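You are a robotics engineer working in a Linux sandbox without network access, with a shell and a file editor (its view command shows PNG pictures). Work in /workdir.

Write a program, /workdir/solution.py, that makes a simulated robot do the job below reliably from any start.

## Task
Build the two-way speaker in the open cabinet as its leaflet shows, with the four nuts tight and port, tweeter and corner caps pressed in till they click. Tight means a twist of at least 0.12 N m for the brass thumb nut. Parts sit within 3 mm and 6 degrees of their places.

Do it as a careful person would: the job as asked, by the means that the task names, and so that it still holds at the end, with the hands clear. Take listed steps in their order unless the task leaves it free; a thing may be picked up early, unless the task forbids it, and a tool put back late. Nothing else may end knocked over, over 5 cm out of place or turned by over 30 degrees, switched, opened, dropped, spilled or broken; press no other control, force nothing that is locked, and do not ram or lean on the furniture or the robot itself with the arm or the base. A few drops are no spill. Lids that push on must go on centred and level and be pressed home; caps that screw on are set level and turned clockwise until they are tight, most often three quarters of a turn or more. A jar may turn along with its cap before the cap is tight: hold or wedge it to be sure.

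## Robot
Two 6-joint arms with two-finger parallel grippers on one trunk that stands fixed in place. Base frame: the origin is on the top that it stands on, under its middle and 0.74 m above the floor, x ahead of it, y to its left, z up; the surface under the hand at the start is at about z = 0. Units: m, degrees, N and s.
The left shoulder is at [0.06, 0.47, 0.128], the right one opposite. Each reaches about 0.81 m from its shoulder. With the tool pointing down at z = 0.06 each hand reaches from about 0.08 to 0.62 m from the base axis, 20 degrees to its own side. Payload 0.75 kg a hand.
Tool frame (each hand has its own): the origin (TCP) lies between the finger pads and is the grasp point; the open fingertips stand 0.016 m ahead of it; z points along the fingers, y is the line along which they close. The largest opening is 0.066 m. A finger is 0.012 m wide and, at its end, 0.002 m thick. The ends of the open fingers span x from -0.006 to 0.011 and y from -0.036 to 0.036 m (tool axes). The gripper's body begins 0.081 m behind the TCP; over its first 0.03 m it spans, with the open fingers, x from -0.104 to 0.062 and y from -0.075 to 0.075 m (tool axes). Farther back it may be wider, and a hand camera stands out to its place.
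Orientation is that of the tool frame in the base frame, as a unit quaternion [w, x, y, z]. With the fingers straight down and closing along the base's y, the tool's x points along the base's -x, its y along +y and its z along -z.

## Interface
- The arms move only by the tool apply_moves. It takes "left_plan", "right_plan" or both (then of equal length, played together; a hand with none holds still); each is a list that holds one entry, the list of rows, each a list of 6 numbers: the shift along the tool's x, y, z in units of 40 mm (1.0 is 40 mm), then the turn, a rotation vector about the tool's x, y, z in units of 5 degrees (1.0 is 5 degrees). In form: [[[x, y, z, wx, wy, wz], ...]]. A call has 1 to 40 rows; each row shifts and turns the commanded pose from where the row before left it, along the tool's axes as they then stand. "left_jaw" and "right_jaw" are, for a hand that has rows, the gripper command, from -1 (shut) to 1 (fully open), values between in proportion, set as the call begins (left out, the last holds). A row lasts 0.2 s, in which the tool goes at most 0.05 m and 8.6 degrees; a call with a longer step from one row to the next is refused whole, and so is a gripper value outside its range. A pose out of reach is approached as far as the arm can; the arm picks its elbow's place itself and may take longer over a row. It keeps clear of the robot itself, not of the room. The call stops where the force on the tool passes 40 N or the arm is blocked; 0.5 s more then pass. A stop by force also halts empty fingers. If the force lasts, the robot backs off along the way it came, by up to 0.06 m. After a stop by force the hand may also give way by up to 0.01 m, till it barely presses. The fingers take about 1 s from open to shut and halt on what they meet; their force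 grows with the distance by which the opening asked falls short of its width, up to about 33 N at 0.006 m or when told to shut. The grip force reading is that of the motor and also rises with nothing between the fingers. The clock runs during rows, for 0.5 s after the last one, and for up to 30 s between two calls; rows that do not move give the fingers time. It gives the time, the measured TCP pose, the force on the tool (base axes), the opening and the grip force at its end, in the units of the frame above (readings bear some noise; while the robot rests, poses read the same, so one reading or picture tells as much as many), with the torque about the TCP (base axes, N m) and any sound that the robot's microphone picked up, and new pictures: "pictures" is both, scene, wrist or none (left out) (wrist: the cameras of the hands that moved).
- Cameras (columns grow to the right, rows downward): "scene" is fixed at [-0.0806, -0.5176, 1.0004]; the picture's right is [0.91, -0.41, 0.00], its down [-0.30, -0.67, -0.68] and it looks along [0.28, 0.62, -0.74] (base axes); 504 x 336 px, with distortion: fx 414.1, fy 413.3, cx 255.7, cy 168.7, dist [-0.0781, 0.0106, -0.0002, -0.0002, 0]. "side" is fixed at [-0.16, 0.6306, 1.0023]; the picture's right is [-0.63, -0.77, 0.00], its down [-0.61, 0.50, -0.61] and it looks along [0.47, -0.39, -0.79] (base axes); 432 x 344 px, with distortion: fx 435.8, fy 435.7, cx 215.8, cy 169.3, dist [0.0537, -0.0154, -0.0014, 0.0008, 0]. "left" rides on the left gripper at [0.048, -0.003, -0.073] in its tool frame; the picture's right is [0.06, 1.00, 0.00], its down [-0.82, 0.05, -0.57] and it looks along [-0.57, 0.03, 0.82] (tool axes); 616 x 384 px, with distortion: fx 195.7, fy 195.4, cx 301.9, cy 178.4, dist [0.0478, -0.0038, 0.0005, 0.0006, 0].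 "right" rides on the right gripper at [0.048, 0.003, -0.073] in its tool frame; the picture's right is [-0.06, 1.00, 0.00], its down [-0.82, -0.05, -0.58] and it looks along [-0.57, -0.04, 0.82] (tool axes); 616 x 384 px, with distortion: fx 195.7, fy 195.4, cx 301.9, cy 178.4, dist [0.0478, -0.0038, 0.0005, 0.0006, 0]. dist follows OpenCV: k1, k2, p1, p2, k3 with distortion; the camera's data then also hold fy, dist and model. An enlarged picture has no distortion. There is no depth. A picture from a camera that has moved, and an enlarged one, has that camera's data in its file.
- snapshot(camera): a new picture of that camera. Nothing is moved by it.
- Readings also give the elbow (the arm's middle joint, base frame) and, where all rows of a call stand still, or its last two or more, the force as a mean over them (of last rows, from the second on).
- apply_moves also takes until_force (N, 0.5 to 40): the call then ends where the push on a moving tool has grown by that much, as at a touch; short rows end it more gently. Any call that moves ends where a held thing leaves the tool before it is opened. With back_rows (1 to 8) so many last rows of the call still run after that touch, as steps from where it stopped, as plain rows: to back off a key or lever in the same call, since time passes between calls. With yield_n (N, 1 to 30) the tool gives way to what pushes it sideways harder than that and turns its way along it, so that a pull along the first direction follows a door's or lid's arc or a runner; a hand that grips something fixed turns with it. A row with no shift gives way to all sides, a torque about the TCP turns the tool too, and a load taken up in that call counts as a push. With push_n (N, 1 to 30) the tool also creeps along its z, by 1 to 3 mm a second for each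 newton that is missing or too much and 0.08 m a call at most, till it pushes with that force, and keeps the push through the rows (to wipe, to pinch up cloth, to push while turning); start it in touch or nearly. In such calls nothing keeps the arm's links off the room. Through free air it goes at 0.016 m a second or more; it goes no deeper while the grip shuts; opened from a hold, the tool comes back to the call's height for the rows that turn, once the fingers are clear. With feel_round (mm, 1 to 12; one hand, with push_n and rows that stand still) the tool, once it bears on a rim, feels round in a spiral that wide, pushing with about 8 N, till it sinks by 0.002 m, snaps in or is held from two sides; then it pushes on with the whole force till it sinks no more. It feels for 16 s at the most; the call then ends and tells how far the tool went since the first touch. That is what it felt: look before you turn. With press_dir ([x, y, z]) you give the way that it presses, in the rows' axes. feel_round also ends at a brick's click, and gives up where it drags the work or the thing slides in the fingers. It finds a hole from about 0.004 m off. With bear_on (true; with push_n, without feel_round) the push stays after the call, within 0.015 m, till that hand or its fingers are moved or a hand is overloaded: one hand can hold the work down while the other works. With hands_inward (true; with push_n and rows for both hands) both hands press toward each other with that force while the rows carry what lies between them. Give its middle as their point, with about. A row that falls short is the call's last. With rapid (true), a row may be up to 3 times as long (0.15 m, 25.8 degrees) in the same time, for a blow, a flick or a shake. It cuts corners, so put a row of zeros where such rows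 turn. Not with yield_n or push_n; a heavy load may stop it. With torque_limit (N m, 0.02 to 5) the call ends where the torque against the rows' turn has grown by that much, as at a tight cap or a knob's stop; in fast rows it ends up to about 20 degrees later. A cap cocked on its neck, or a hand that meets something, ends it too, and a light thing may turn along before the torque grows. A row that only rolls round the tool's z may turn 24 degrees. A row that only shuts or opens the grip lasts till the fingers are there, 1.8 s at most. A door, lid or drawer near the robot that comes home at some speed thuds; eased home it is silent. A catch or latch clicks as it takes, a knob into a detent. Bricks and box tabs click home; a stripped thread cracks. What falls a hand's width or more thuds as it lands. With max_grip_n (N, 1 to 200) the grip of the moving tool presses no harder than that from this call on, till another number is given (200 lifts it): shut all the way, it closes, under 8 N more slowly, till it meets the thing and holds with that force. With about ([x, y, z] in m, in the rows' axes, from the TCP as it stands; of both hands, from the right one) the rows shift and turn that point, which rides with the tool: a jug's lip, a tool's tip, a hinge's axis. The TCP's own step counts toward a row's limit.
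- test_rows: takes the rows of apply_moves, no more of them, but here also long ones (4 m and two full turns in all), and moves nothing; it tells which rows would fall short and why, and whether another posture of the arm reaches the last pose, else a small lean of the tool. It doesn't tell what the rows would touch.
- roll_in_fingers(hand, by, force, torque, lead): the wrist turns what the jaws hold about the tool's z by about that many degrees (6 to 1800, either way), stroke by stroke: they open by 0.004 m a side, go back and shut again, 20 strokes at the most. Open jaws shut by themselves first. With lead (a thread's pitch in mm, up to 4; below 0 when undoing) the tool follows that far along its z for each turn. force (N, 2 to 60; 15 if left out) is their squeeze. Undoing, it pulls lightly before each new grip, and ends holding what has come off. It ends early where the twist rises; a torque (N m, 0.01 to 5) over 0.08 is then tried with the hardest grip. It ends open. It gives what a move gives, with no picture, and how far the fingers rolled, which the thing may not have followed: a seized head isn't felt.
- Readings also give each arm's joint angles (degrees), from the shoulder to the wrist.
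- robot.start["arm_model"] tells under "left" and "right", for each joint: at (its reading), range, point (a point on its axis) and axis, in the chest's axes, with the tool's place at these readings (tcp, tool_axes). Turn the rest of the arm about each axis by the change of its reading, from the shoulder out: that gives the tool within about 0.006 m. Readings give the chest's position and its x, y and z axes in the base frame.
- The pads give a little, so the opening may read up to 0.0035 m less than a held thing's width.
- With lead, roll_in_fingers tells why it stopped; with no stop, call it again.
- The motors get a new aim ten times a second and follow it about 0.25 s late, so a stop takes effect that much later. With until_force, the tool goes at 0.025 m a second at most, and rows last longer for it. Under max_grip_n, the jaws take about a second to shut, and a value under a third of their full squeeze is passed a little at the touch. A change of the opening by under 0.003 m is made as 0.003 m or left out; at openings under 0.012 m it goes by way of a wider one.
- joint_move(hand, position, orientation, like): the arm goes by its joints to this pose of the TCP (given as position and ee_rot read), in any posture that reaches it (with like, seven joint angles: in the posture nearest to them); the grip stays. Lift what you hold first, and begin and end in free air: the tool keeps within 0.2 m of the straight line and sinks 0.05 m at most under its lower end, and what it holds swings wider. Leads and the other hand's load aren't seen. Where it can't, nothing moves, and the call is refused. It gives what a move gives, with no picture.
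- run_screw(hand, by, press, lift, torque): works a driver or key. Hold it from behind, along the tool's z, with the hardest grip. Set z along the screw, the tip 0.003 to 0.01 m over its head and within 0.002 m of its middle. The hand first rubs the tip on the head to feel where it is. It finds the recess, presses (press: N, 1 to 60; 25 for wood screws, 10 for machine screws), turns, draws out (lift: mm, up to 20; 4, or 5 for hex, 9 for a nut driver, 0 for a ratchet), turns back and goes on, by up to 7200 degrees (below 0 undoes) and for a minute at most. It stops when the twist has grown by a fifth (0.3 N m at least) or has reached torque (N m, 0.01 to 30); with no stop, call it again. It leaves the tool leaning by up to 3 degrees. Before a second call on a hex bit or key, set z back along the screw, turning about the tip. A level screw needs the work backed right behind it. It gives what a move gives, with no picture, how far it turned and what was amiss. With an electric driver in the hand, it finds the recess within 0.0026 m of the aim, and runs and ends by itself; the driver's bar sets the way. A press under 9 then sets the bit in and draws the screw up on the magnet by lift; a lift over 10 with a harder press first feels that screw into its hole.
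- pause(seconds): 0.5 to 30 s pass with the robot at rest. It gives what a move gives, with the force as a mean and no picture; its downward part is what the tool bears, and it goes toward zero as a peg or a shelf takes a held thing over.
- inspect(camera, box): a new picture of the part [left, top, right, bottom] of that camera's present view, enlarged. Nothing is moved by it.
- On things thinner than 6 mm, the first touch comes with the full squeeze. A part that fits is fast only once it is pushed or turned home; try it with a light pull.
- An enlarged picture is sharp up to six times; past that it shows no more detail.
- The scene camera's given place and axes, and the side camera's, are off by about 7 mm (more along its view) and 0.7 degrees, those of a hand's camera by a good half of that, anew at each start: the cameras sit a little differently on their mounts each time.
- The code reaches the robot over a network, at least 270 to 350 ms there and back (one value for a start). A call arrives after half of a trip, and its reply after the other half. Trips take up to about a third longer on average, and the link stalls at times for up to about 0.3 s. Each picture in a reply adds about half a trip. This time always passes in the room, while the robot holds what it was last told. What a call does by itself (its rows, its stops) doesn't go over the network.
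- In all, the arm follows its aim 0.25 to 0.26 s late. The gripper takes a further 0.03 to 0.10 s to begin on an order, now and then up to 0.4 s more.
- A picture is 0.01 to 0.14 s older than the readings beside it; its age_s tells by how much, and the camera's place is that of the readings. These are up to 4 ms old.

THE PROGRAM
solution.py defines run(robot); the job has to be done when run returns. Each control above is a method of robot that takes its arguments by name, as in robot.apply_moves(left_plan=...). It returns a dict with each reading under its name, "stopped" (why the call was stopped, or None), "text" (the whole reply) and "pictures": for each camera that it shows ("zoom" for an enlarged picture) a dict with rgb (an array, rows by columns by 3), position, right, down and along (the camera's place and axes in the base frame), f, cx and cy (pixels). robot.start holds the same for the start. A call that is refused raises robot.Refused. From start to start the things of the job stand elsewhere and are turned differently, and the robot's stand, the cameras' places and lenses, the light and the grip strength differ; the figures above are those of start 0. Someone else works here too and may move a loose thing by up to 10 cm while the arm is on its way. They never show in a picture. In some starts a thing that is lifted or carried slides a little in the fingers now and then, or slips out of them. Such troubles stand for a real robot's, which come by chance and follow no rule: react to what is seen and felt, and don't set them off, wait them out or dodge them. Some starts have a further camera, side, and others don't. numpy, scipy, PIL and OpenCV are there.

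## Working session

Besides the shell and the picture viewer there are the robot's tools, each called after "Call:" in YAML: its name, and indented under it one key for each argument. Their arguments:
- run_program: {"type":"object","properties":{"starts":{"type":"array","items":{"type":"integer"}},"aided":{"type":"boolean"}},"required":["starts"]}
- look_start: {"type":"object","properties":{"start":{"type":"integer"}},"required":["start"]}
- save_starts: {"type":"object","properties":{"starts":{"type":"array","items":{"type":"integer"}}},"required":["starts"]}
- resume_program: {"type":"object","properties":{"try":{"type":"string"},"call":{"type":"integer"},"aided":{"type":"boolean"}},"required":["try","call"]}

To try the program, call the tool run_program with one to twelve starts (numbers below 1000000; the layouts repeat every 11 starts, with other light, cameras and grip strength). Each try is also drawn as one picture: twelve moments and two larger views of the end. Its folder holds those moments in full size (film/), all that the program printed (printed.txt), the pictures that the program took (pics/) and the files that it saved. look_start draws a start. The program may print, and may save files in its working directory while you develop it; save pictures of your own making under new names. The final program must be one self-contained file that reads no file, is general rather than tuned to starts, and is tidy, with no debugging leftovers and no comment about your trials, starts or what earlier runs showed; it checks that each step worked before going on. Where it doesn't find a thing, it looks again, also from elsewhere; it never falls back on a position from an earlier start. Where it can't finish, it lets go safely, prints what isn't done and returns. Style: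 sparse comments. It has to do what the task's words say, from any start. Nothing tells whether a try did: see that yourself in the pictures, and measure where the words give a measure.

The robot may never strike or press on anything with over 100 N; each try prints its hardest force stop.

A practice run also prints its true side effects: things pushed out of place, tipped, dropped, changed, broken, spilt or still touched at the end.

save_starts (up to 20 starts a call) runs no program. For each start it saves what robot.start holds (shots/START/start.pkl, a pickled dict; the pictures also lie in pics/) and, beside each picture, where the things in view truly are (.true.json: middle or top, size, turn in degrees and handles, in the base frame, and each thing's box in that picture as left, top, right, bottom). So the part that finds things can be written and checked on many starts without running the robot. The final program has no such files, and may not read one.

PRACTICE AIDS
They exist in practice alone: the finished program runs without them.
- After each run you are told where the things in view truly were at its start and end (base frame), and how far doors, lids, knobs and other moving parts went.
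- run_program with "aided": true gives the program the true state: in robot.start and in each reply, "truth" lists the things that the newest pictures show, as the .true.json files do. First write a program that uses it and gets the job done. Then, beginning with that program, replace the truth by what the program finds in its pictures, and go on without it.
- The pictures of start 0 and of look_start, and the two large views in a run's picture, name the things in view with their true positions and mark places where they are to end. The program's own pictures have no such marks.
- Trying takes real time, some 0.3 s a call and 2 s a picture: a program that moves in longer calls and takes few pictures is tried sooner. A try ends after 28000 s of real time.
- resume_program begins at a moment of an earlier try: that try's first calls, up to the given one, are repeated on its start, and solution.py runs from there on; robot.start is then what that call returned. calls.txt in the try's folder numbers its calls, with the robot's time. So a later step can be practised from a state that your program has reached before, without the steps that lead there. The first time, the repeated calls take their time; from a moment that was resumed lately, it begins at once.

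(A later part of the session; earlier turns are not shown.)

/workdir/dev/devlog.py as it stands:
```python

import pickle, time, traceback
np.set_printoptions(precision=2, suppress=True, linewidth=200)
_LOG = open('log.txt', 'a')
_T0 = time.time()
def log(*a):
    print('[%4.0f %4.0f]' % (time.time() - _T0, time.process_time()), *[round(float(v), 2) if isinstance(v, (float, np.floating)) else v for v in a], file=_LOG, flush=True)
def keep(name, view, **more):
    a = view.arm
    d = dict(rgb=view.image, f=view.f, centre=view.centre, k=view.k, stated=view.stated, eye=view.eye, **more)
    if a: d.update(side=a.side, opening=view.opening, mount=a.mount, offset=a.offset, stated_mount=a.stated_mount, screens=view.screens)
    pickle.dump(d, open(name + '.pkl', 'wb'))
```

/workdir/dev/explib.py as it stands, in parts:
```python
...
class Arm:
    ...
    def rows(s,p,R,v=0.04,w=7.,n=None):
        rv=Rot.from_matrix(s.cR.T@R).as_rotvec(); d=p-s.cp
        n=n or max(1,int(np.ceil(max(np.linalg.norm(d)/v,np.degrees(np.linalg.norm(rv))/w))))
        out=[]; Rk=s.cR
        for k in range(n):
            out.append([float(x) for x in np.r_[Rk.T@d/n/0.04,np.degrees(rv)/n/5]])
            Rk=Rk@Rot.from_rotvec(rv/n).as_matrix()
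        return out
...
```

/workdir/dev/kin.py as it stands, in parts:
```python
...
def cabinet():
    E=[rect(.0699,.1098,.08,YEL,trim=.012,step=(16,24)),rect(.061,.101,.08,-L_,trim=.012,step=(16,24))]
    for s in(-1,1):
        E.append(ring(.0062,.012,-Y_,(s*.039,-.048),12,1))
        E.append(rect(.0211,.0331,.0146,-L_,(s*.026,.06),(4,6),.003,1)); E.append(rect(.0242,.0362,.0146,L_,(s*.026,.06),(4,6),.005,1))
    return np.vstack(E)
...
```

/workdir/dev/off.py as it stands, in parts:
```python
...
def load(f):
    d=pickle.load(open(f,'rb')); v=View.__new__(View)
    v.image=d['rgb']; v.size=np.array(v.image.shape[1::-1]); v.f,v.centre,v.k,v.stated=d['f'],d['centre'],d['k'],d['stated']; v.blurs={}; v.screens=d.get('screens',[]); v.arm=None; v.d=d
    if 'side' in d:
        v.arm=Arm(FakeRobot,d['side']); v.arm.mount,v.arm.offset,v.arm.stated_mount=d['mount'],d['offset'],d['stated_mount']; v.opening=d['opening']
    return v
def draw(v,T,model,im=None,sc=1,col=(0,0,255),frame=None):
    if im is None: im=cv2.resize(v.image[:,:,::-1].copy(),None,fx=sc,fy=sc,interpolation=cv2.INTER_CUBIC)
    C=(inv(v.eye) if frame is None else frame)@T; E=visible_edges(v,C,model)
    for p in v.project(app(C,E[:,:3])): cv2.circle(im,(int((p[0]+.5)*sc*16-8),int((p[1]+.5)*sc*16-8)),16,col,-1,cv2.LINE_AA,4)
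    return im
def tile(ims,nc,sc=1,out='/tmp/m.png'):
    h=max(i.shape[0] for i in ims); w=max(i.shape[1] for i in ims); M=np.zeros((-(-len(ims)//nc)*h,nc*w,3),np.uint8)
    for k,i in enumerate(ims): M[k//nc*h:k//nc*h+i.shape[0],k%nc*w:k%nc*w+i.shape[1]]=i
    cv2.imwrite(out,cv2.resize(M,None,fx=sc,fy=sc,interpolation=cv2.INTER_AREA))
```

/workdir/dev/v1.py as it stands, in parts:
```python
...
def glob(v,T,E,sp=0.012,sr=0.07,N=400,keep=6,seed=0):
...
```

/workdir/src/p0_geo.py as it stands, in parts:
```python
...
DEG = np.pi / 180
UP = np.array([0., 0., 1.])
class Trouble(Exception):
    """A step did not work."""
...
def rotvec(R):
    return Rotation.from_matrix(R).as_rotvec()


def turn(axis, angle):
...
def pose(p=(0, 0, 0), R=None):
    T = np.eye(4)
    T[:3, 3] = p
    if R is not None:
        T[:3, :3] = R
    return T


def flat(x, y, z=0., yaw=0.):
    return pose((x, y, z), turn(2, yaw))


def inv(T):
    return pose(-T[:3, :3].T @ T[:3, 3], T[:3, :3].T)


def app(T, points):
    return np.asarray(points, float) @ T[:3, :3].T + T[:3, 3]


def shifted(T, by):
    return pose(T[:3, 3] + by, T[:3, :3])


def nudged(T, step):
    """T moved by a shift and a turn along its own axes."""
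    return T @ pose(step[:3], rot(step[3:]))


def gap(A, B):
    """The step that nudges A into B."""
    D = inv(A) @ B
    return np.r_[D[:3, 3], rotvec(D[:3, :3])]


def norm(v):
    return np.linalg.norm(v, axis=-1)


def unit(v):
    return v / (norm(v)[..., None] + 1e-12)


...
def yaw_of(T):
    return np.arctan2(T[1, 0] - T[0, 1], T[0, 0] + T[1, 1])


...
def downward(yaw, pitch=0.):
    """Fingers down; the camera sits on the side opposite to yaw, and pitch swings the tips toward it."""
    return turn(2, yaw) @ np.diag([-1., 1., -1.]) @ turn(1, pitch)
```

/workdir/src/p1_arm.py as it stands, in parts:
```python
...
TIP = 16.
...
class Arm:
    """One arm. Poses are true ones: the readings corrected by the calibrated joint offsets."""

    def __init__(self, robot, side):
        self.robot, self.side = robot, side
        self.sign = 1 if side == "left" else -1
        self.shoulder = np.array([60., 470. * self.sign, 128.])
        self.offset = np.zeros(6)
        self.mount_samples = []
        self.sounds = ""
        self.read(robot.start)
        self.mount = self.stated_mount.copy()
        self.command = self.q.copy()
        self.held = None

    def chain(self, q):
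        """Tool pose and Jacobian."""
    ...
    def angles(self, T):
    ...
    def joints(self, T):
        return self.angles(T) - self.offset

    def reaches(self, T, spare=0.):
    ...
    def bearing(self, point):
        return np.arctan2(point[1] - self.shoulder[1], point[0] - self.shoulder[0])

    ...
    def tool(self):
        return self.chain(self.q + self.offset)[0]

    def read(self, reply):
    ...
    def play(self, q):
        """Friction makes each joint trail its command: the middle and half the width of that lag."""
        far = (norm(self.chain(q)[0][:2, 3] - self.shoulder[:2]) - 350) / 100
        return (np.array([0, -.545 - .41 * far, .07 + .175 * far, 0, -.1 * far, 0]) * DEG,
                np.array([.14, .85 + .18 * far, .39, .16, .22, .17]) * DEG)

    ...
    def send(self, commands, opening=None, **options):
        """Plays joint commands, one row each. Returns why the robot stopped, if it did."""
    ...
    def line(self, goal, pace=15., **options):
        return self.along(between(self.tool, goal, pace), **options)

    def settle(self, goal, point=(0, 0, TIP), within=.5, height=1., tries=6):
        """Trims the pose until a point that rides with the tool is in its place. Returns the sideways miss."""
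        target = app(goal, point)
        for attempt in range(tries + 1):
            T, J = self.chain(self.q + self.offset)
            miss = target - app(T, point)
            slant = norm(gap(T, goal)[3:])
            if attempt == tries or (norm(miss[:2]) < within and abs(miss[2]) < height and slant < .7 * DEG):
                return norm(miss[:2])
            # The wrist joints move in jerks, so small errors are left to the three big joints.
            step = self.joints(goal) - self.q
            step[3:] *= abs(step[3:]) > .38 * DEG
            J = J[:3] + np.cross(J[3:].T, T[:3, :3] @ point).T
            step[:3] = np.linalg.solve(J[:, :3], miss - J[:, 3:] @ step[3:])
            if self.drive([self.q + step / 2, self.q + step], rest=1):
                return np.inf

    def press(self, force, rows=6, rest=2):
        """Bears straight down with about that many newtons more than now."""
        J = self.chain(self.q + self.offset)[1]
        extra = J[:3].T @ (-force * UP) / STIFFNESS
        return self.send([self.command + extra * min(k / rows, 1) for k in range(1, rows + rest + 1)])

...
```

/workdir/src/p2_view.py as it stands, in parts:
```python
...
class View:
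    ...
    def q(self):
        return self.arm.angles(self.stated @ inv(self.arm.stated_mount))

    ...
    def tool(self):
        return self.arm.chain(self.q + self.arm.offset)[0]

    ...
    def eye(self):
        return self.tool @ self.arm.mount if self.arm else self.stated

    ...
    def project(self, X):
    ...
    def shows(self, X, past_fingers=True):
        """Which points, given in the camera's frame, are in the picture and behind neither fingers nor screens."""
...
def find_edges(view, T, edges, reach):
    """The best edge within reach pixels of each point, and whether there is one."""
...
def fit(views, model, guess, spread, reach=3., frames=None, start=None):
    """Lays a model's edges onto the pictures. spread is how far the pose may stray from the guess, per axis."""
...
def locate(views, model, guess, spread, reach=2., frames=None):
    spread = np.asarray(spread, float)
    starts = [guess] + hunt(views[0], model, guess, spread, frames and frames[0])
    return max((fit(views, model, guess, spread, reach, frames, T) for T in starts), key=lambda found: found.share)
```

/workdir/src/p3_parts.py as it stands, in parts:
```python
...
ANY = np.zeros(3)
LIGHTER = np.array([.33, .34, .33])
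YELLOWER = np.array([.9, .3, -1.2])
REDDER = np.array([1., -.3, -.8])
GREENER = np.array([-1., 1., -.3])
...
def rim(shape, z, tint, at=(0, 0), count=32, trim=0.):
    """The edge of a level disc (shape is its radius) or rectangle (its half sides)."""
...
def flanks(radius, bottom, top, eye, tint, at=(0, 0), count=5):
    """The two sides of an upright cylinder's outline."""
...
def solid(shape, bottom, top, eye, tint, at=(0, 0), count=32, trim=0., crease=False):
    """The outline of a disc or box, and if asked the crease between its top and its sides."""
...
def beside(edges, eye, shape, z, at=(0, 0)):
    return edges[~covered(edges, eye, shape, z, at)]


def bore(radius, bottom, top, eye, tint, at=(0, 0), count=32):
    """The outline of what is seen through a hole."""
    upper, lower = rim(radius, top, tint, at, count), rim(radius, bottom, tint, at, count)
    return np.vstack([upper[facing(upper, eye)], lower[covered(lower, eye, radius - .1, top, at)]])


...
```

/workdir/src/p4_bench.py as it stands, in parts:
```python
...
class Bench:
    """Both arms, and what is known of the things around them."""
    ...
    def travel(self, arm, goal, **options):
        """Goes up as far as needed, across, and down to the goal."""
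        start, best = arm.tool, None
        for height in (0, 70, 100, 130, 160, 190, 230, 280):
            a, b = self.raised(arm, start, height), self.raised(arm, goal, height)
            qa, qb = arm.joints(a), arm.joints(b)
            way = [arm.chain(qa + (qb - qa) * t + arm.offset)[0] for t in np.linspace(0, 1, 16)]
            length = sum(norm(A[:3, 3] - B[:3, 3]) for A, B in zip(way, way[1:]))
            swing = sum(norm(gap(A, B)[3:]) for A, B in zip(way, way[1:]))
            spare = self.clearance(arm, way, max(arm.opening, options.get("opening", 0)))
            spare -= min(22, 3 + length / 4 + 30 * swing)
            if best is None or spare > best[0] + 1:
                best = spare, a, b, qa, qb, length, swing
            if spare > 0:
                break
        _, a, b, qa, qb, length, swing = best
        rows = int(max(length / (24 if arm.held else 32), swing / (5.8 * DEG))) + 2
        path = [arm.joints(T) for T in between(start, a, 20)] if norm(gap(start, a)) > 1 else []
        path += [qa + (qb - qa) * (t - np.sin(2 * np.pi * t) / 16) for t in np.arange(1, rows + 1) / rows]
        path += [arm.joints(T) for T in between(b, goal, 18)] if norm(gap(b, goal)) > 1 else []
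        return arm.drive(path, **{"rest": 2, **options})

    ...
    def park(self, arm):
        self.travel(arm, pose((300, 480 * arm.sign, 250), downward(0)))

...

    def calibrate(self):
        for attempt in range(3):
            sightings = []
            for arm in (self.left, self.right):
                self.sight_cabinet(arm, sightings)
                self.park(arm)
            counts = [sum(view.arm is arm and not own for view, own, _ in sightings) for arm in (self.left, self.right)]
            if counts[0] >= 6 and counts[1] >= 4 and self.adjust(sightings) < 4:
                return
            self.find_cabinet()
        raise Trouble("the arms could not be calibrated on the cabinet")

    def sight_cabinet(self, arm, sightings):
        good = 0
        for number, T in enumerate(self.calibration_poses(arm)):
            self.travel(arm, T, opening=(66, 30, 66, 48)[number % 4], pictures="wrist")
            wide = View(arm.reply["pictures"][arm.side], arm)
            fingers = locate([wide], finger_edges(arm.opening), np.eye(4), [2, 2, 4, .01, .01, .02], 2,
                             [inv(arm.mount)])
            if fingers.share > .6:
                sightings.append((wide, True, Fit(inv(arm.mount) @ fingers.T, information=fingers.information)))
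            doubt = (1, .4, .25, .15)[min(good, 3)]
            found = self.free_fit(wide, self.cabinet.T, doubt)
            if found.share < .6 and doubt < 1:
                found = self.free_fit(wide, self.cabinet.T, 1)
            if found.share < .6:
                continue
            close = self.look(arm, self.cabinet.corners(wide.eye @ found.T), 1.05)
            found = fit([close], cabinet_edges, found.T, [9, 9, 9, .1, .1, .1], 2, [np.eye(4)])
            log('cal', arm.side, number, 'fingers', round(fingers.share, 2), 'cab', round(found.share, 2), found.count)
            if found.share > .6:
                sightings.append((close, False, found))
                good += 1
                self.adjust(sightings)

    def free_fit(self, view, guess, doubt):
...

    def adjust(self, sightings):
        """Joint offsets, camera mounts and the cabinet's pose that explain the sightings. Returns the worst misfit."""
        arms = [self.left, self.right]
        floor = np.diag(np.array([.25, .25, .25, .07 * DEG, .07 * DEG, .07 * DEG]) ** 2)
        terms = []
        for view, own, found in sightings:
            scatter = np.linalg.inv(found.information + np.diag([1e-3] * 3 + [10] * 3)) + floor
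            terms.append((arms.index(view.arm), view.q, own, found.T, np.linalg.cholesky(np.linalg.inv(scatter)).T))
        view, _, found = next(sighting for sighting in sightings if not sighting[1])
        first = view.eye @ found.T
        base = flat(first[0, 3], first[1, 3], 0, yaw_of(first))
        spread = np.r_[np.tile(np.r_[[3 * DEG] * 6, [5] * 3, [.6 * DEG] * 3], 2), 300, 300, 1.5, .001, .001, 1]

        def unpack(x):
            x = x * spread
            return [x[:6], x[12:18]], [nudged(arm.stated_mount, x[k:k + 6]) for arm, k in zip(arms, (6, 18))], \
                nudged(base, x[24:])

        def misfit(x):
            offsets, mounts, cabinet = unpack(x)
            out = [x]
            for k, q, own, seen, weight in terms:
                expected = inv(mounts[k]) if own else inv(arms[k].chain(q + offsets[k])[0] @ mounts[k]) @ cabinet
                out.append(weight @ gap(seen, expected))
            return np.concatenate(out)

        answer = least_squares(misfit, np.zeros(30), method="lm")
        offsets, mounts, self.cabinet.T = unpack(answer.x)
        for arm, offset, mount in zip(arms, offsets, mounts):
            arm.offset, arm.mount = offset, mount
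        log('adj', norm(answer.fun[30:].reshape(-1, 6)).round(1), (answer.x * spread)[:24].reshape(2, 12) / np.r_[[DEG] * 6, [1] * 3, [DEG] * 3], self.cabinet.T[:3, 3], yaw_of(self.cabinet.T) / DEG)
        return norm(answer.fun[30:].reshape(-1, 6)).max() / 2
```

```bash
cd /workdir; cat > /tmp/a.py <<'E'
exec(open('/workdir/dev/off.py').read())
a=Arm(FakeRobot,'left'); rows=[]
for s in (0,3,5,6,8,9):
    D=pickle.load(open(f'runs/010_start{s}/servo.pkl','rb')); way=np.zeros(6)
    for tag,c0,cm,q0,q1 in D:
        mid,half=a.play(q1); dc=cm[-1]-c0
        w=np.where(abs(dc)>1e-6,np.sign(dc),0)
        if tag=='settle':
            tgt=cm[-1]-mid-w*half
            for j in range(6):
                rows.append((j,w[j],w[j]*way[j],(tgt-q0)[j]*w[j]/DEG,(q1-q0)[j]*(w[j] or 1)/DEG,dc[j]*w[j]/DEG))
            if s==3 : print('want',(tgt-q0)*abs(w)/DEG,'dcmd',dc/DEG,'got',(q1-q0)/DEG)
        way=np.where(w!=0,w,way) if tag=='settle' else np.sign(cm[-1]-cm[-3]); 
        if s==3 and tag=='line': print()
R=np.array(rows)
for j in range(6):
    for nm,k in(('still',R[:,1]==0),('same',R[:,2]>0),('rev',R[:,2]<0)):
        k=k&(R[:,0]==j)
        if k.sum(): print(j,nm,k.sum(),'want %.2f got %.2f err sd %.2f'%(R[k,3].mean(),R[k,4].mean(),(R[k,4]-R[k,3]).std()))
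E
python3 /tmp/a.py
```

```text
want [-0.    0.    0.18  0.   -0.   -0.  ] dcmd [0.   0.   0.18 0.   0.   0.  ] got [ 0.01  0.03  0.29  0.01 -0.22  0.01]
want [-0.   -0.16  0.05  0.   -0.   -0.  ] dcmd [ 0.   -2.12  0.05  0.    0.    0.  ] got [-0.16 -0.06  0.01  0.23  0.24 -0.21]
want [ 0.06 -0.   -0.15 -0.   -0.    0.  ] dcmd [ 0.18  0.   -0.92  0.    0.    0.  ] got [ 0.09 -0.12 -0.39 -0.14 -0.   -0.02]
want [ 0.05  0.15  0.25  0.   -0.    0.  ] dcmd [0.07 2.02 1.03 0.   0.   0.  ] got [ 0.07  0.13  0.3   0.11 -0.11  0.02]
want [-0.08  0.    0.   -0.   -0.    0.  ] dcmd [-0.34  0.    0.    0.    0.    0.  ] got [-0.08  0.08  0.06 -0.    0.01 -0.03]

want [-0.13  0.3  -0.11 -0.   -0.    0.  ] dcmd [-0.41  2.63 -0.89  0.    0.    0.  ] got [-0.18  0.53 -0.13 -0.09 -0.15  0.03]
want [ 0.09 -0.32  0.18 -0.   -0.    0.  ] dcmd [ 0.37 -2.65  0.95  0.    0.    0.  ] got [ 0.13 -0.11 -0.16 -0.06  0.33  0.11]

want [ 0.    0.16 -0.25 -0.   -0.    0.  ] dcmd [ 0.    0.15 -1.03  0.    0.    0.  ] got [-0.04  0.39 -0.37 -0.01  0.04 -0.01]
want [ 0.08 -0.21  0.09 -0.   -0.    0.  ] dcmd [ 0.08 -2.11  0.87  0.    0.    0.  ] got [ 0.01 -0.35 -0.03 -0.03  0.02  0.  ]
want [ 0.09  0.15  0.1  -0.   -0.    0.  ] dcmd [0.09 2.05 0.1  0.   0.   0.  ] got [ 0.19  0.15  0.11  0.04 -0.04  0.13]
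want [-0.13  0.    0.   -0.   -0.    0.  ] dcmd [-0.41  0.    0.    0.    0.    0.  ] got [-0.13  0.15  0.03 -0.01  0.02  0.1 ]
want [-0.   -0.16  0.   -0.   -0.   -0.38] dcmd [ 0.   -1.9   0.    0.    0.   -0.49] got [-0.04 -0.29 -0.05 -0.03  0.05 -0.54]

want [ 0.04 -0.19  0.14 -0.   -0.   -0.  ] dcmd [ 0.04 -2.    0.14  0.    0.    0.  ] got [ 0.16 -0.46  0.31 -0.03 -0.17  0.02]
want [-0.11  0.18 -0.05 -0.   -0.   -0.  ] dcmd [-0.39  1.99 -0.83  0.    0.    0.  ] got [-0.18  0.39  0.08  0.01 -0.12 -0.19]
want [ 0.07 -0.28 -0.04 -0.    0.    0.  ] dcmd [ 0.35 -2.1  -0.04  0.    0.    0.  ] got [ 0.14 -0.51 -0.11 -0.09  0.01  0.08]
want [ 0.    0.23  0.06 -0.    0.   -0.  ] dcmd [0.   2.04 0.77 0.   0.   0.  ] got [-0.03  0.22  0.24  0.1  -0.29 -0.02]
want [-0.06  0.14 -0.35 -0.    0.53 -0.  ] dcmd [-0.34  0.14 -1.13  0.    0.53  0.  ] got [-0.17  0.32 -0.14  0.01  0.16 -0.15]

want [-0.08  0.    0.08  0.   -0.    0.  ] dcmd [-0.08  0.    0.07  0.    0.    0.  ] got [-0.13 -0.01  0.35 -0.05 -0.15 -0.  ]
want [ 0.06 -0.1  -0.14  0.   -0.    0.  ] dcmd [ 0.34 -2.32 -0.92  0.    0.    0.  ] got [-0.05 -0.46 -0.11  0.16 -0.33 -0.07]
want [ 0.04  0.51 -0.29 -0.    0.62  0.  ] dcmd [ 0.04  2.73 -0.29  0.    0.62  0.  ] got [ 0.14  0.78 -0.29  0.01  0.4   0.15]
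want [-0.1  -0.39  0.21 -0.    0.   -0.41] dcmd [-0.38 -2.6   0.99  0.    0.   -0.59] got [-0.07 -0.54  0.07 -0.04  0.4  -0.56]
want [-0.    0.37 -0.21  0.   -0.   -0.  ] dcmd [ 0.    2.57 -0.99  0.    0.    0.  ] got [-0.1   0.4   0.1   0.03 -0.09 -0.12]
0 still 57 want 0.00 got -0.00 err sd 0.07
0 same 30 want 0.08 got 0.11 err sd 0.09
0 rev 46 want 0.11 got 0.10 err sd 0.08
1 still 27 want 0.00 got -0.01 err sd 0.10
1 same 53 want 0.17 got 0.16 err sd 0.14
1 rev 61 want 0.17 got 0.17 err sd 0.15
2 still 33 want 0.00 got 0.04 err sd 0.10
2 same 53 want 0.14 got 0.19 err sd 0.12
2 rev 55 want 0.15 got 0.18 err sd 0.19
3 still 138 want 0.00 got -0.00 err sd 0.10
3 same 1 want 0.38 got 0.39 err sd 0.00
3 rev 1 want 0.40 got 0.40 err sd 0.00
4 still 134 want 0.00 got -0.04 err sd 0.12
4 same 3 want 0.40 got 0.46 err sd 0.06
4 rev 4 want 0.48 got 0.32 err sd 0.15
5 still 129 want 0.00 got -0.01 err sd 0.14
5 rev 12 want 0.47 got 0.54 err sd 0.24
```

```bash
cd /workdir; cat > dev/e6.py <<'E'
def run(robot):
    try: main(robot)
    except Exception: log(traceback.format_exc()); print('EXC')
def main(robot):
    B=Bench(robot); a=B.left
    G=pose((330,230,190),downward(-.5)); B.travel(a,shifted(G,UP*30)); a.line(G,5,rest=1)
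    def rep(tag,f,n=8):
        Q=[a.q.copy()]; P=[a.tool[:3,3]]
        for k in range(n): f(k); Q.append(a.q.copy()); P.append(a.tool[:3,3])
        log(tag,'dq sd',np.diff(Q,axis=0).std(0)/DEG,'dp sd',np.diff(P,axis=0).std(0),'drift',(Q[-1]-Q[0])/DEG)
    rep('zero rows',lambda k:a.send([a.command]))
    a.send([a.q+a.play(a.q)[0]]); c=a.command.copy()
    rep('centred zero',lambda k:a.send([a.command]*2))
    rep('tiny q7',lambda k:a.send([c+np.array([0,0,0,0,0,.02*(-1)**k])*DEG]*2))
    rep('q2 .4',lambda k:a.send([c+np.array([0,.4*(-1)**k,0,0,0,0])*DEG]*2))
    for tag,pace,frozen in(('fast',3,0),('slow',.7,0),('frozen fast',3,1),('frozen slow',.7,1)):
        E=[];DQ=[]
        for k in range(9):
            a.line(shifted(G,UP*14),8); a.line(shifted(G,UP*5),3,rest=1)
            T=a.tool; goal=shifted(T,-UP*5); q0=a.q.copy(); qg=a.joints(goal)
            if frozen:
                J=a.chain(a.q)[1]; qg=q0+np.r_[np.linalg.solve(J[:3,:3],-5*UP),0,0,0]; n=int(5/pace)+1
                a.command[3:]=a.command[3:]; c0=a.command.copy(); c0[3:]=(q0+a.play(q0)[0])[3:]
                a.send([c0+(qg-q0)*min((i+1)/n,1) for i in range(n+1)])
            else: a.line(goal,pace,rest=1)
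            E.append(turn(2,-a.bearing(G[:3,3]))@(a.tool[:3,3]-goal[:3,3])); DQ.append((a.q-qg)/DEG)
        log(tag,'mean',np.mean(E,0),'sd',np.std(E,0),'dq',np.mean(DQ,0),np.std(DQ,0))
E
cat src/p0_geo.py src/p1_arm.py src/p2_view.py src/p3_parts.py src/p4_bench.py dev/devlog.py dev/e6.py > solution.py
```

```text
(no output)
```

Call:
run_program:
  starts: [7]
  aided: true

```text
start 7: the program ran to its end; ended at 225 s after 143 calls; force stops 0; side effects: none; picture: runs/011_start7/film.png
truly, at the start (base frame, m): open speaker cabinet middle [0.335, 0.198, 0.049], turned -89.0 degrees; crossover board middle [0.108, 0.225, 0.013], turned -178.0 degrees; wooden brace middle [0.448, 0.514, 0.015], turned -135.0 degrees; damping block middle [0.65, -0.077, 0.015], turned 93.0 degrees; damping block middle [0.441, -0.107, 0.015], turned -91.0 degrees; speaker baffle middle [0.336, 0.366, 0.026], turned -94.0 degrees; square woofer middle [0.248, 0.034, 0.028], turned 82.0 degrees; orange washer middle [0.093, 0.004, 0.003], turned -88.0 degrees; orange washer middle [0.423, -0.053, 0.003], turned -139.0 degrees; orange washer middle [0.486, 0.099, 0.003], turned 165.0 degrees; orange washer middle [0.151, 0.115, 0.003], turned 144.0 degrees; port tube middle [0.357, -0.113, 0.024], turned -92.0 degrees; dome tweeter middle [0.439, 0.018, 0.014], turned -104.0 degrees; brass thumb nut middle [0.559, -0.126, 0.006], turned 18.0 degrees; grey corner cap middle [0.119, 0.305, 0.007], turned -10.0 degrees; brass thumb nut middle [0.5, -0.023, 0.006], turned 180.0 degrees
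truly, at the end (base frame, m): open speaker cabinet middle [0.335, 0.198, 0.049], turned -89.0 degrees; crossover board middle [0.108, 0.225, 0.013], turned -178.0 degrees; wooden brace middle [0.448, 0.514, 0.015], turned -135.0 degrees; damping block middle [0.65, -0.077, 0.015], turned 93.0 degrees; damping block middle [0.441, -0.107, 0.015], turned -91.0 degrees; speaker baffle middle [0.336, 0.366, 0.026], turned -94.0 degrees; square woofer middle [0.248, 0.034, 0.028], turned 82.0 degrees; orange washer middle [0.093, 0.004, 0.003], turned -88.0 degrees; orange washer middle [0.423, -0.053, 0.003], turned -139.0 degrees; orange washer middle [0.486, 0.099, 0.003], turned 165.0 degrees; orange washer middle [0.151, 0.115, 0.003], turned 144.0 degrees; port tube middle [0.357, -0.113, 0.024], turned -92.0 degrees; dome tweeter middle [0.439, 0.018, 0.014], turned -104.0 degrees; brass thumb nut middle [0.559, -0.126, 0.006], turned 18.0 degrees; grey corner cap middle [0.119, 0.305, 0.007], turned -10.0 degrees; brass thumb nut middle [0.5, -0.023, 0.006], turned 180.0 degrees
```

```bash
cd /workdir; cat runs/011_start7/log.txt
```

```text
[   6    0] zero rows dq sd [0. 0. 0. 0. 0. 0.] dp sd [0. 0. 0.] drift [0. 0. 0. 0. 0. 0.]
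[  11    0] centred zero dq sd [0. 0. 0. 0. 0. 0.] dp sd [0. 0. 0.] drift [0. 0. 0. 0. 0. 0.]
[  16    0] tiny q7 dq sd [0. 0. 0. 0. 0. 0.] dp sd [0. 0. 0.] drift [0. 0. 0. 0. 0. 0.]
[  21    0] q2 .4 dq sd [0.02 0.01 0.05 0.05 0.13 0.01] dp sd [0.33 0.26 0.24] drift [-0.03 -0.01  0.13  0.04  0.01 -0.01]
[  41    0] fast mean [ 0.03 -0.15 -0.33] sd [0.48 0.24 1.03] dq [ 0.04 -0.    0.06 -0.03 -0.08 -0.04] [0.06 0.07 0.2  0.08 0.34 0.07]
[  65    1] slow mean [ 0.12 -0.01  0.47] sd [0.39 0.35 0.43] dq [ 0.   -0.01 -0.08  0.    0.06 -0.  ] [0.1  0.09 0.09 0.14 0.12 0.14]
[  84    1] frozen fast mean [-0.33  0.19  1.49] sd [0.44 0.52 1.64] dq [-0.02 -0.3   0.08 -0.02 -0.11 -0.01] [0.1  0.28 0.09 0.07 0.08 0.09]
[ 108    1] frozen slow mean [-0.92  0.34  0.37] sd [0.25 0.6  1.54] dq [-0.01 -0.26  0.24 -0.08 -0.11  0.01] [0.1  0.26 0.14 0.06 0.18 0.16]
```

```bash
cd /workdir; python3 - <<'E'
import re
s=open('src/p1_arm.py').read()
s=s.replace("        self.offset = np.zeros(6)\n","        self.base, self.offset = np.eye(4), np.zeros(6)\n")
s=s.replace("the readings corrected by the calibrated joint offsets","the readings corrected by the calibrated base and joint offsets")
s=s.replace("""        return self.angles(T) - self.offset
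""","""        return self.angles(inv(self.base) @ T) - self.offset

    def place(self, q):
        return self.base @ self.chain(q + self.offset)[0]
""")
s=s.replace("        return self.chain(self.q + self.offset)[0]\n","        return self.place(self.q)\n")
a=s.index("    def settle("); b=s.index("    def press(")
s=s[:a]+'''    def settle(self, goal, point=(0, 0, TIP), within=.6, drop=5., tries=4):
        """Brings a point that rides with the tool to its place. Returns the sideways miss.

        The joints follow best while they keep their direction, so every trim is part of a slow descent."""
        for attempt in range(tries):
            for height, pace in ((drop, 5.), (drop * .45, .9), (0, .8)):
                if self.line(shifted(goal, height * UP), pace, rest=1):
                    return np.inf
            miss = app(goal, point) - app(self.tool, point)
            if norm(miss[:2]) < within * (1 + .2 * attempt):
                break
            drop = min(drop, 4.)
        return norm(miss[:2])

'''+s[b:]
open('src/p1_arm.py','w').write(s)
s=open('src/p2_view.py').read()
s=s.replace("self.arm.chain(self.q + self.arm.offset)[0]","self.arm.place(self.q)")
open('src/p2_view.py','w').write(s)
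s=open('src/p4_bench.py').read()
s=s.replace("arm.chain(qa + (qb - qa) * t + arm.offset)[0]","arm.place(qa + (qb - qa) * t)")
a=s.index("    def calibrate(self)"); b=s.index("    def sight_cabinet")
s=s[:a]+'''    def calibrate(self):
        for attempt in range(3):
            sightings = []
            for arm in (self.left, self.right):
                self.sight_cabinet(arm, sightings)
                self.park(arm)
            for dropped in range(3):
                counts = [sum(view.arm is arm and not own for view, own, _ in sightings)
                          for arm in (self.left, self.right)]
                if counts[0] < 6 or counts[1] < 4:
                    break
                misfits = self.adjust(sightings)
                if misfits.max() < 5:
                    return
                del sightings[misfits.argmax()]
            self.find_cabinet()
        raise Trouble("the arms could not be calibrated on the cabinet")

'''+s[b:]
a=s.index("    def adjust(")
s=s[:a]+'''    def adjust(self, sightings):
        """Solves for both arms' errors and the cabinet's pose. Returns each sighting's misfit."""
        arms = [self.left, self.right]
        floor = np.diag(np.array([.25, .25, .25, .07 * DEG, .07 * DEG, .07 * DEG]) ** 2)
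        terms = []
        for view, own, found in sightings:
            scatter = np.linalg.inv(found.information + np.diag([1e-3] * 3 + [10] * 3)) + floor
            terms.append((arms.index(view.arm), view.q, own, found.T, np.linalg.cholesky(np.linalg.inv(scatter)).T))
        view, _, found = next(sighting for sighting in sightings if not sighting[1])
        first = view.eye @ found.T
        standing = flat(first[0, 3], first[1, 3], 0, yaw_of(first))
        per_arm = np.r_[np.array([.8, .4, .4, 3, 3, 3]) * DEG, 5, 5, 1, .2 * DEG, .2 * DEG, 0, 4, 4, 6, [.5 * DEG] * 3]
        spread = np.r_[per_arm, per_arm, 300, 300, 0, 0, 0, 1]

        def apply(x):
            x = x * spread
            for arm, own in zip(arms, x[:36].reshape(2, 3, 6)):
                arm.offset, arm.mount = own[0], nudged(arm.stated_mount, own[2])
                arm.base = nudged(pose(arm.shoulder), own[1]) @ pose(-arm.shoulder)
            self.cabinet.T = nudged(standing, x[36:])

        def misfit(x):
            apply(x)
            out = [x]
            for k, q, own, seen, weight in terms:
                arm = arms[k]
                out.append(weight @ gap(seen, inv(arm.mount) if own else inv(arm.place(q) @ arm.mount) @ self.cabinet.T))
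            return np.concatenate(out)

        answer = least_squares(misfit, np.zeros(len(spread)), method="lm", ftol=1e-4)
        apply(answer.x)
        misfits = norm(answer.fun[len(spread):].reshape(-1, 6))
        log('adj', misfits.max(), self.cabinet.T[:3, 3], yaw_of(self.cabinet.T) / DEG)
        return misfits

'''
s=s.replace("                good += 1\n                self.adjust(sightings)","                good += 1\n                if good < 4:\n                    self.adjust(sightings)")
open('src/p4_bench.py','w').write(s)
s=open('src/p0_geo.py').read()
s=s.replace("    return Rotation.from_matrix(R).as_rotvec()","""    sine = np.array([R[2, 1] - R[1, 2], R[0, 2] - R[2, 0], R[1, 0] - R[0, 1]]) / 2
    if np.trace(R) < 0:
        return Rotation.from_matrix(R).as_rotvec()
    return unit(sine) * np.arctan2(norm(sine), (np.trace(R) - 1) / 2)""")
open('src/p0_geo.py','w').write(s)
s=open('dev/devlog.py').read().replace("offset=a.offset,","offset=a.offset, base=a.base,"); open('dev/devlog.py','w').write(s)
s=open('dev/off.py').read().replace("v.opening=d['opening']","v.opening=d['opening']; v.arm.base=d.get('base',np.eye(4))"); open('dev/off.py','w').write(s)
E
cat > /tmp/a.py <<'E'
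exec(open('/workdir/dev/off.py').read())
tile([load(f'runs/010_start0/c_{n}{j}.pkl').image[:,:,::-1] for n in('board','woofer','tweeter','tube','brace') for j in (1,2,3)],3,.8)
E
python3 /tmp/a.py
```

```text
(no output)
```

View /tmp/m.png

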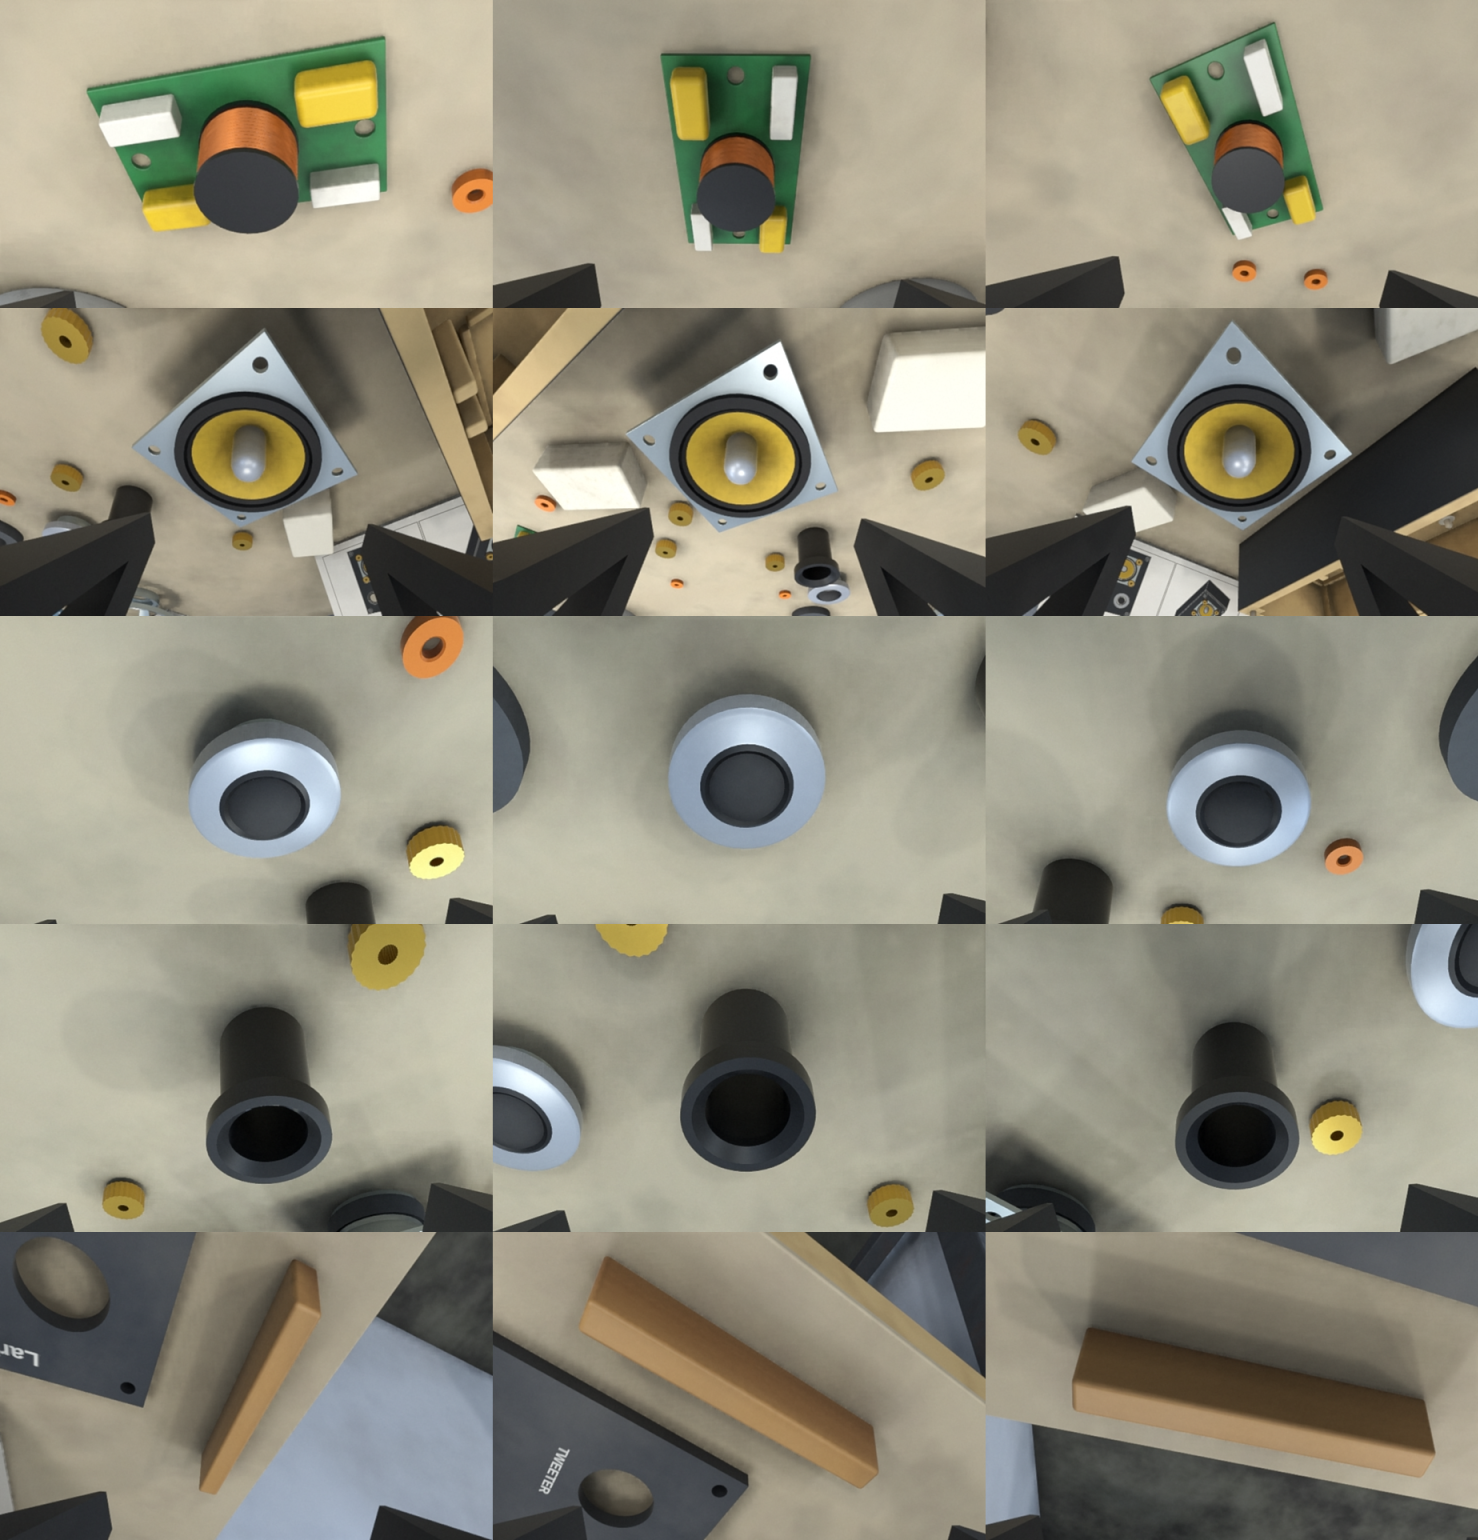

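```bash
cd /workdir; cat > dev/dims.py <<'E'
exec(open('/workdir/dev/off.py').read())
def dims(name,mk,par,spread=(7,7,2,.002,.002,.05),fixed=()):
    V=[load(f) for f in sorted(glob.glob(f'/workdir/runs/010_start0/c_{name}[0-4].pkl'))]; T=V[0].d['T']
    m=lambda p:(lambda eye:mk(eye,**p))
    T=locate(V,m(par),T,spread,3).T
    Fs=[inv(v.eye)@fit([v],m(par),T,[1,1,1,.003,.003,.01],2).T for v in V]; names=[k for k in par if k not in fixed]; x0=np.array([par[k] for k in names],float)
    for w in(2.5,1.5,1,.6,.4):
        obs=[]
        for v,C in zip(V,Fs):
            eye=inv(C)[:3,3]; E=mk(eye,**par); ok=v.shows(app(C,E[:,:3])); sc=v.f[0]/norm(eye)
            q,n,g=find_edges(v,C,E,max(2,w*sc)); g&=ok; D=[]
            for k in names:
                for h in(1e-3,-1e-3):
                    E2=mk(eye,**{**par,k:par[k]+h})
                    if E2.shape==E.shape: D.append((E2[:,:3]-E[:,:3])/h); break
            obs.append((E[g,:3],np.array(D)[:,g],q[g],n[g]))
        cur=np.array([par[k] for k in names],float); N=len(names)
        def f(x):
            r=[(cur+x[:N]-x0)/6]; T2=nudged(T,x[N:N+6]); r.append(gap(flat(*T2[:2,3],0,yaw_of(T2)),T2)/[1,1,1,.003,.003,1])
            for k,(v,C,(P,D,q,n)) in enumerate(zip(V,Fs,obs)):
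                C2=nudged(C,x[N+6+6*k:][:6]); e=((v.project(app(C2,P+np.tensordot(x[:N],D,1)))-q)*n).sum(1)
                r+=[np.sign(e)*np.sqrt(np.log1p((e/.6)**2))*1.5,gap(T2,v.eye@C2)/[.8,.8,.8,.004,.004,.004]]
            return np.concatenate(r)
        s=least_squares(f,np.zeros(N+6+6*len(V)),x_scale='jac',max_nfev=15); par.update(zip(names,cur+s.x[:N])); T=nudged(T,s.x[N:N+6]); Fs=[nudged(C,s.x[N+6+6*k:][:6]) for k,C in enumerate(Fs)]
    print(name,' '.join(f'{k}={par[k]:.2f}' for k in par),'z %.1f'%T[2,3],[round(fit([v],m(par),C,[1,1,1,.02,.02,.02],1,[np.eye(4)]).share,2) for v,C in zip(V,Fs)])
    return [draw(v,C,m(par),frame=np.eye(4)) for v,C in list(zip(V,Fs))[1:2]]
ims=[]
def xo(eye,hx,hy,t,hr,hp,cr,ct,cb):
    b=np.vstack([solid((hx,hy),0,t,eye,GREENER,count=64,trim=2)]+[bore(hr,0,t,eye,-GREENER,(s*hp,0),12) for s in(-1,1)])
    return np.vstack([beside(beside(b,eye,cr+1,ct),eye,cr+1,13),solid(cr,cb,ct,eye,ANY)])
ims+=dims('board',xo,dict(hx=46,hy=28,t=2,hr=3.2,hp=39,cr=16,ct=25,cb=23))
def wf(eye,h,fb,ft,hr,hp,sr,st,yr,yz,pr,pt):
    return np.vstack([beside(solid((h,h),fb,ft,eye,ANY,count=64,trim=2),eye,sr,st)]+[bore(hr,fb,ft,eye,ANY,(a*hp,b*hp),12) for a in(-1,1) for b in(-1,1)]+[solid(sr,ft,st,eye,-LIGHTER),beside(rim(yr,yz,YELLOWER),eye,pr+2,52),flanks(pr,34,pt,eye,-YELLOWER)])
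ims+=dims('woofer',wf,dict(h=47,fb=30,ft=33,hr=3.2,hp=38,sr=42,st=37,yr=31,yz=35,pr=8.5,pt=46))
def tw(eye,r,fb,ft,kr,kz): return np.vstack([solid(r,fb,ft,eye,ANY,crease=True),rim(kr,kz,-LIGHTER)])
ims+=dims('tweeter',tw,dict(r=25,fb=14,ft=22,kr=14,kz=26))
def po(eye,r,fb,ft,tr,b,mr): return np.vstack([solid(r,fb,ft,eye,-LIGHTER),beside(np.vstack([solid(tr,b,fb,eye,-LIGHTER),flanks(tr,4,24,eye,-LIGHTER)]),eye,r+1,fb),rim(mr,ft,ANY)])
ims+=dims('tube',po,dict(r=21,fb=40,ft=48,tr=15.5,b=1,mr=17))
def br(eye,hx,hy,b,t): return solid((hx,hy),b,t,eye,REDDER,count=64,trim=2)
ims+=dims('brace',br,dict(hx=60,hy=5.6,b=.5,t=29.5))
def bl(eye,hx,hy,b,t): return solid((hx,hy),b,t,eye,ANY,count=64,trim=3,crease=True)
ims+=dims('block',bl,dict(hx=19.5,hy=31.5,b=.5,t=29.5))
def rd(tint): return lambda eye,r,b,t,hr: np.vstack([solid(r,b,t,eye,tint,crease=True),rim(hr,t,-LIGHTER,count=12)])
ims+=dims('washer',rd(REDDER),dict(r=8,b=0,t=5,hr=3.4))
ims+=dims('nut',rd(YELLOWER),dict(r=10.2,b=0,t=12,hr=2.7))
ims+=dims('cap',lambda eye,r,b,t:solid(r,b,t,eye,-YELLOWER),dict(r=9,b=0,t=12))
tile(ims,3,.9)
E
python3 dev/dims.py
```

```text
board hx=45.95 hy=27.92 t=1.23 hr=3.26 hp=38.97 cr=16.95 ct=24.52 cb=22.65 z 0.4 [0.97, 0.84, 0.95, 0.88]
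woofer h=46.60 fb=33.44 ft=35.29 hr=4.38 hp=38.04 sr=40.57 st=42.13 yr=31.35 yz=37.01 pr=10.22 pt=46.43 z 0.4 [0.3, 0.39, 0.23, 0.26]
tweeter r=24.95 fb=15.48 ft=22.56 kr=13.52 kz=24.92 z 0.0 [0.81, 0.87, 0.87, 0.79]
tube r=20.90 fb=41.03 ft=49.22 tr=15.69 b=2.03 mr=17.42 z 0.1 [0.72, 0.79, 0.74, 0.79]
brace hx=59.92 hy=5.63 b=1.22 t=29.55 z 0.0 [1.0, 1.0, 1.0, 1.0]
block hx=19.84 hy=31.86 b=1.57 t=28.46 z 0.0 [1.0, 0.99, 0.96, 0.86]
washer r=8.00 b=0.42 t=5.36 hr=2.68 z 0.0 [1.0, 0.91, 0.91, 0.92]
nut r=10.62 b=4.12 t=12.91 hr=2.83 z 0.1 [0.86, 1.0, 1.0, 0.97]
cap r=8.99 b=-0.04 t=12.06 z 0.0 [1.0, 0.97, 0.95]
```

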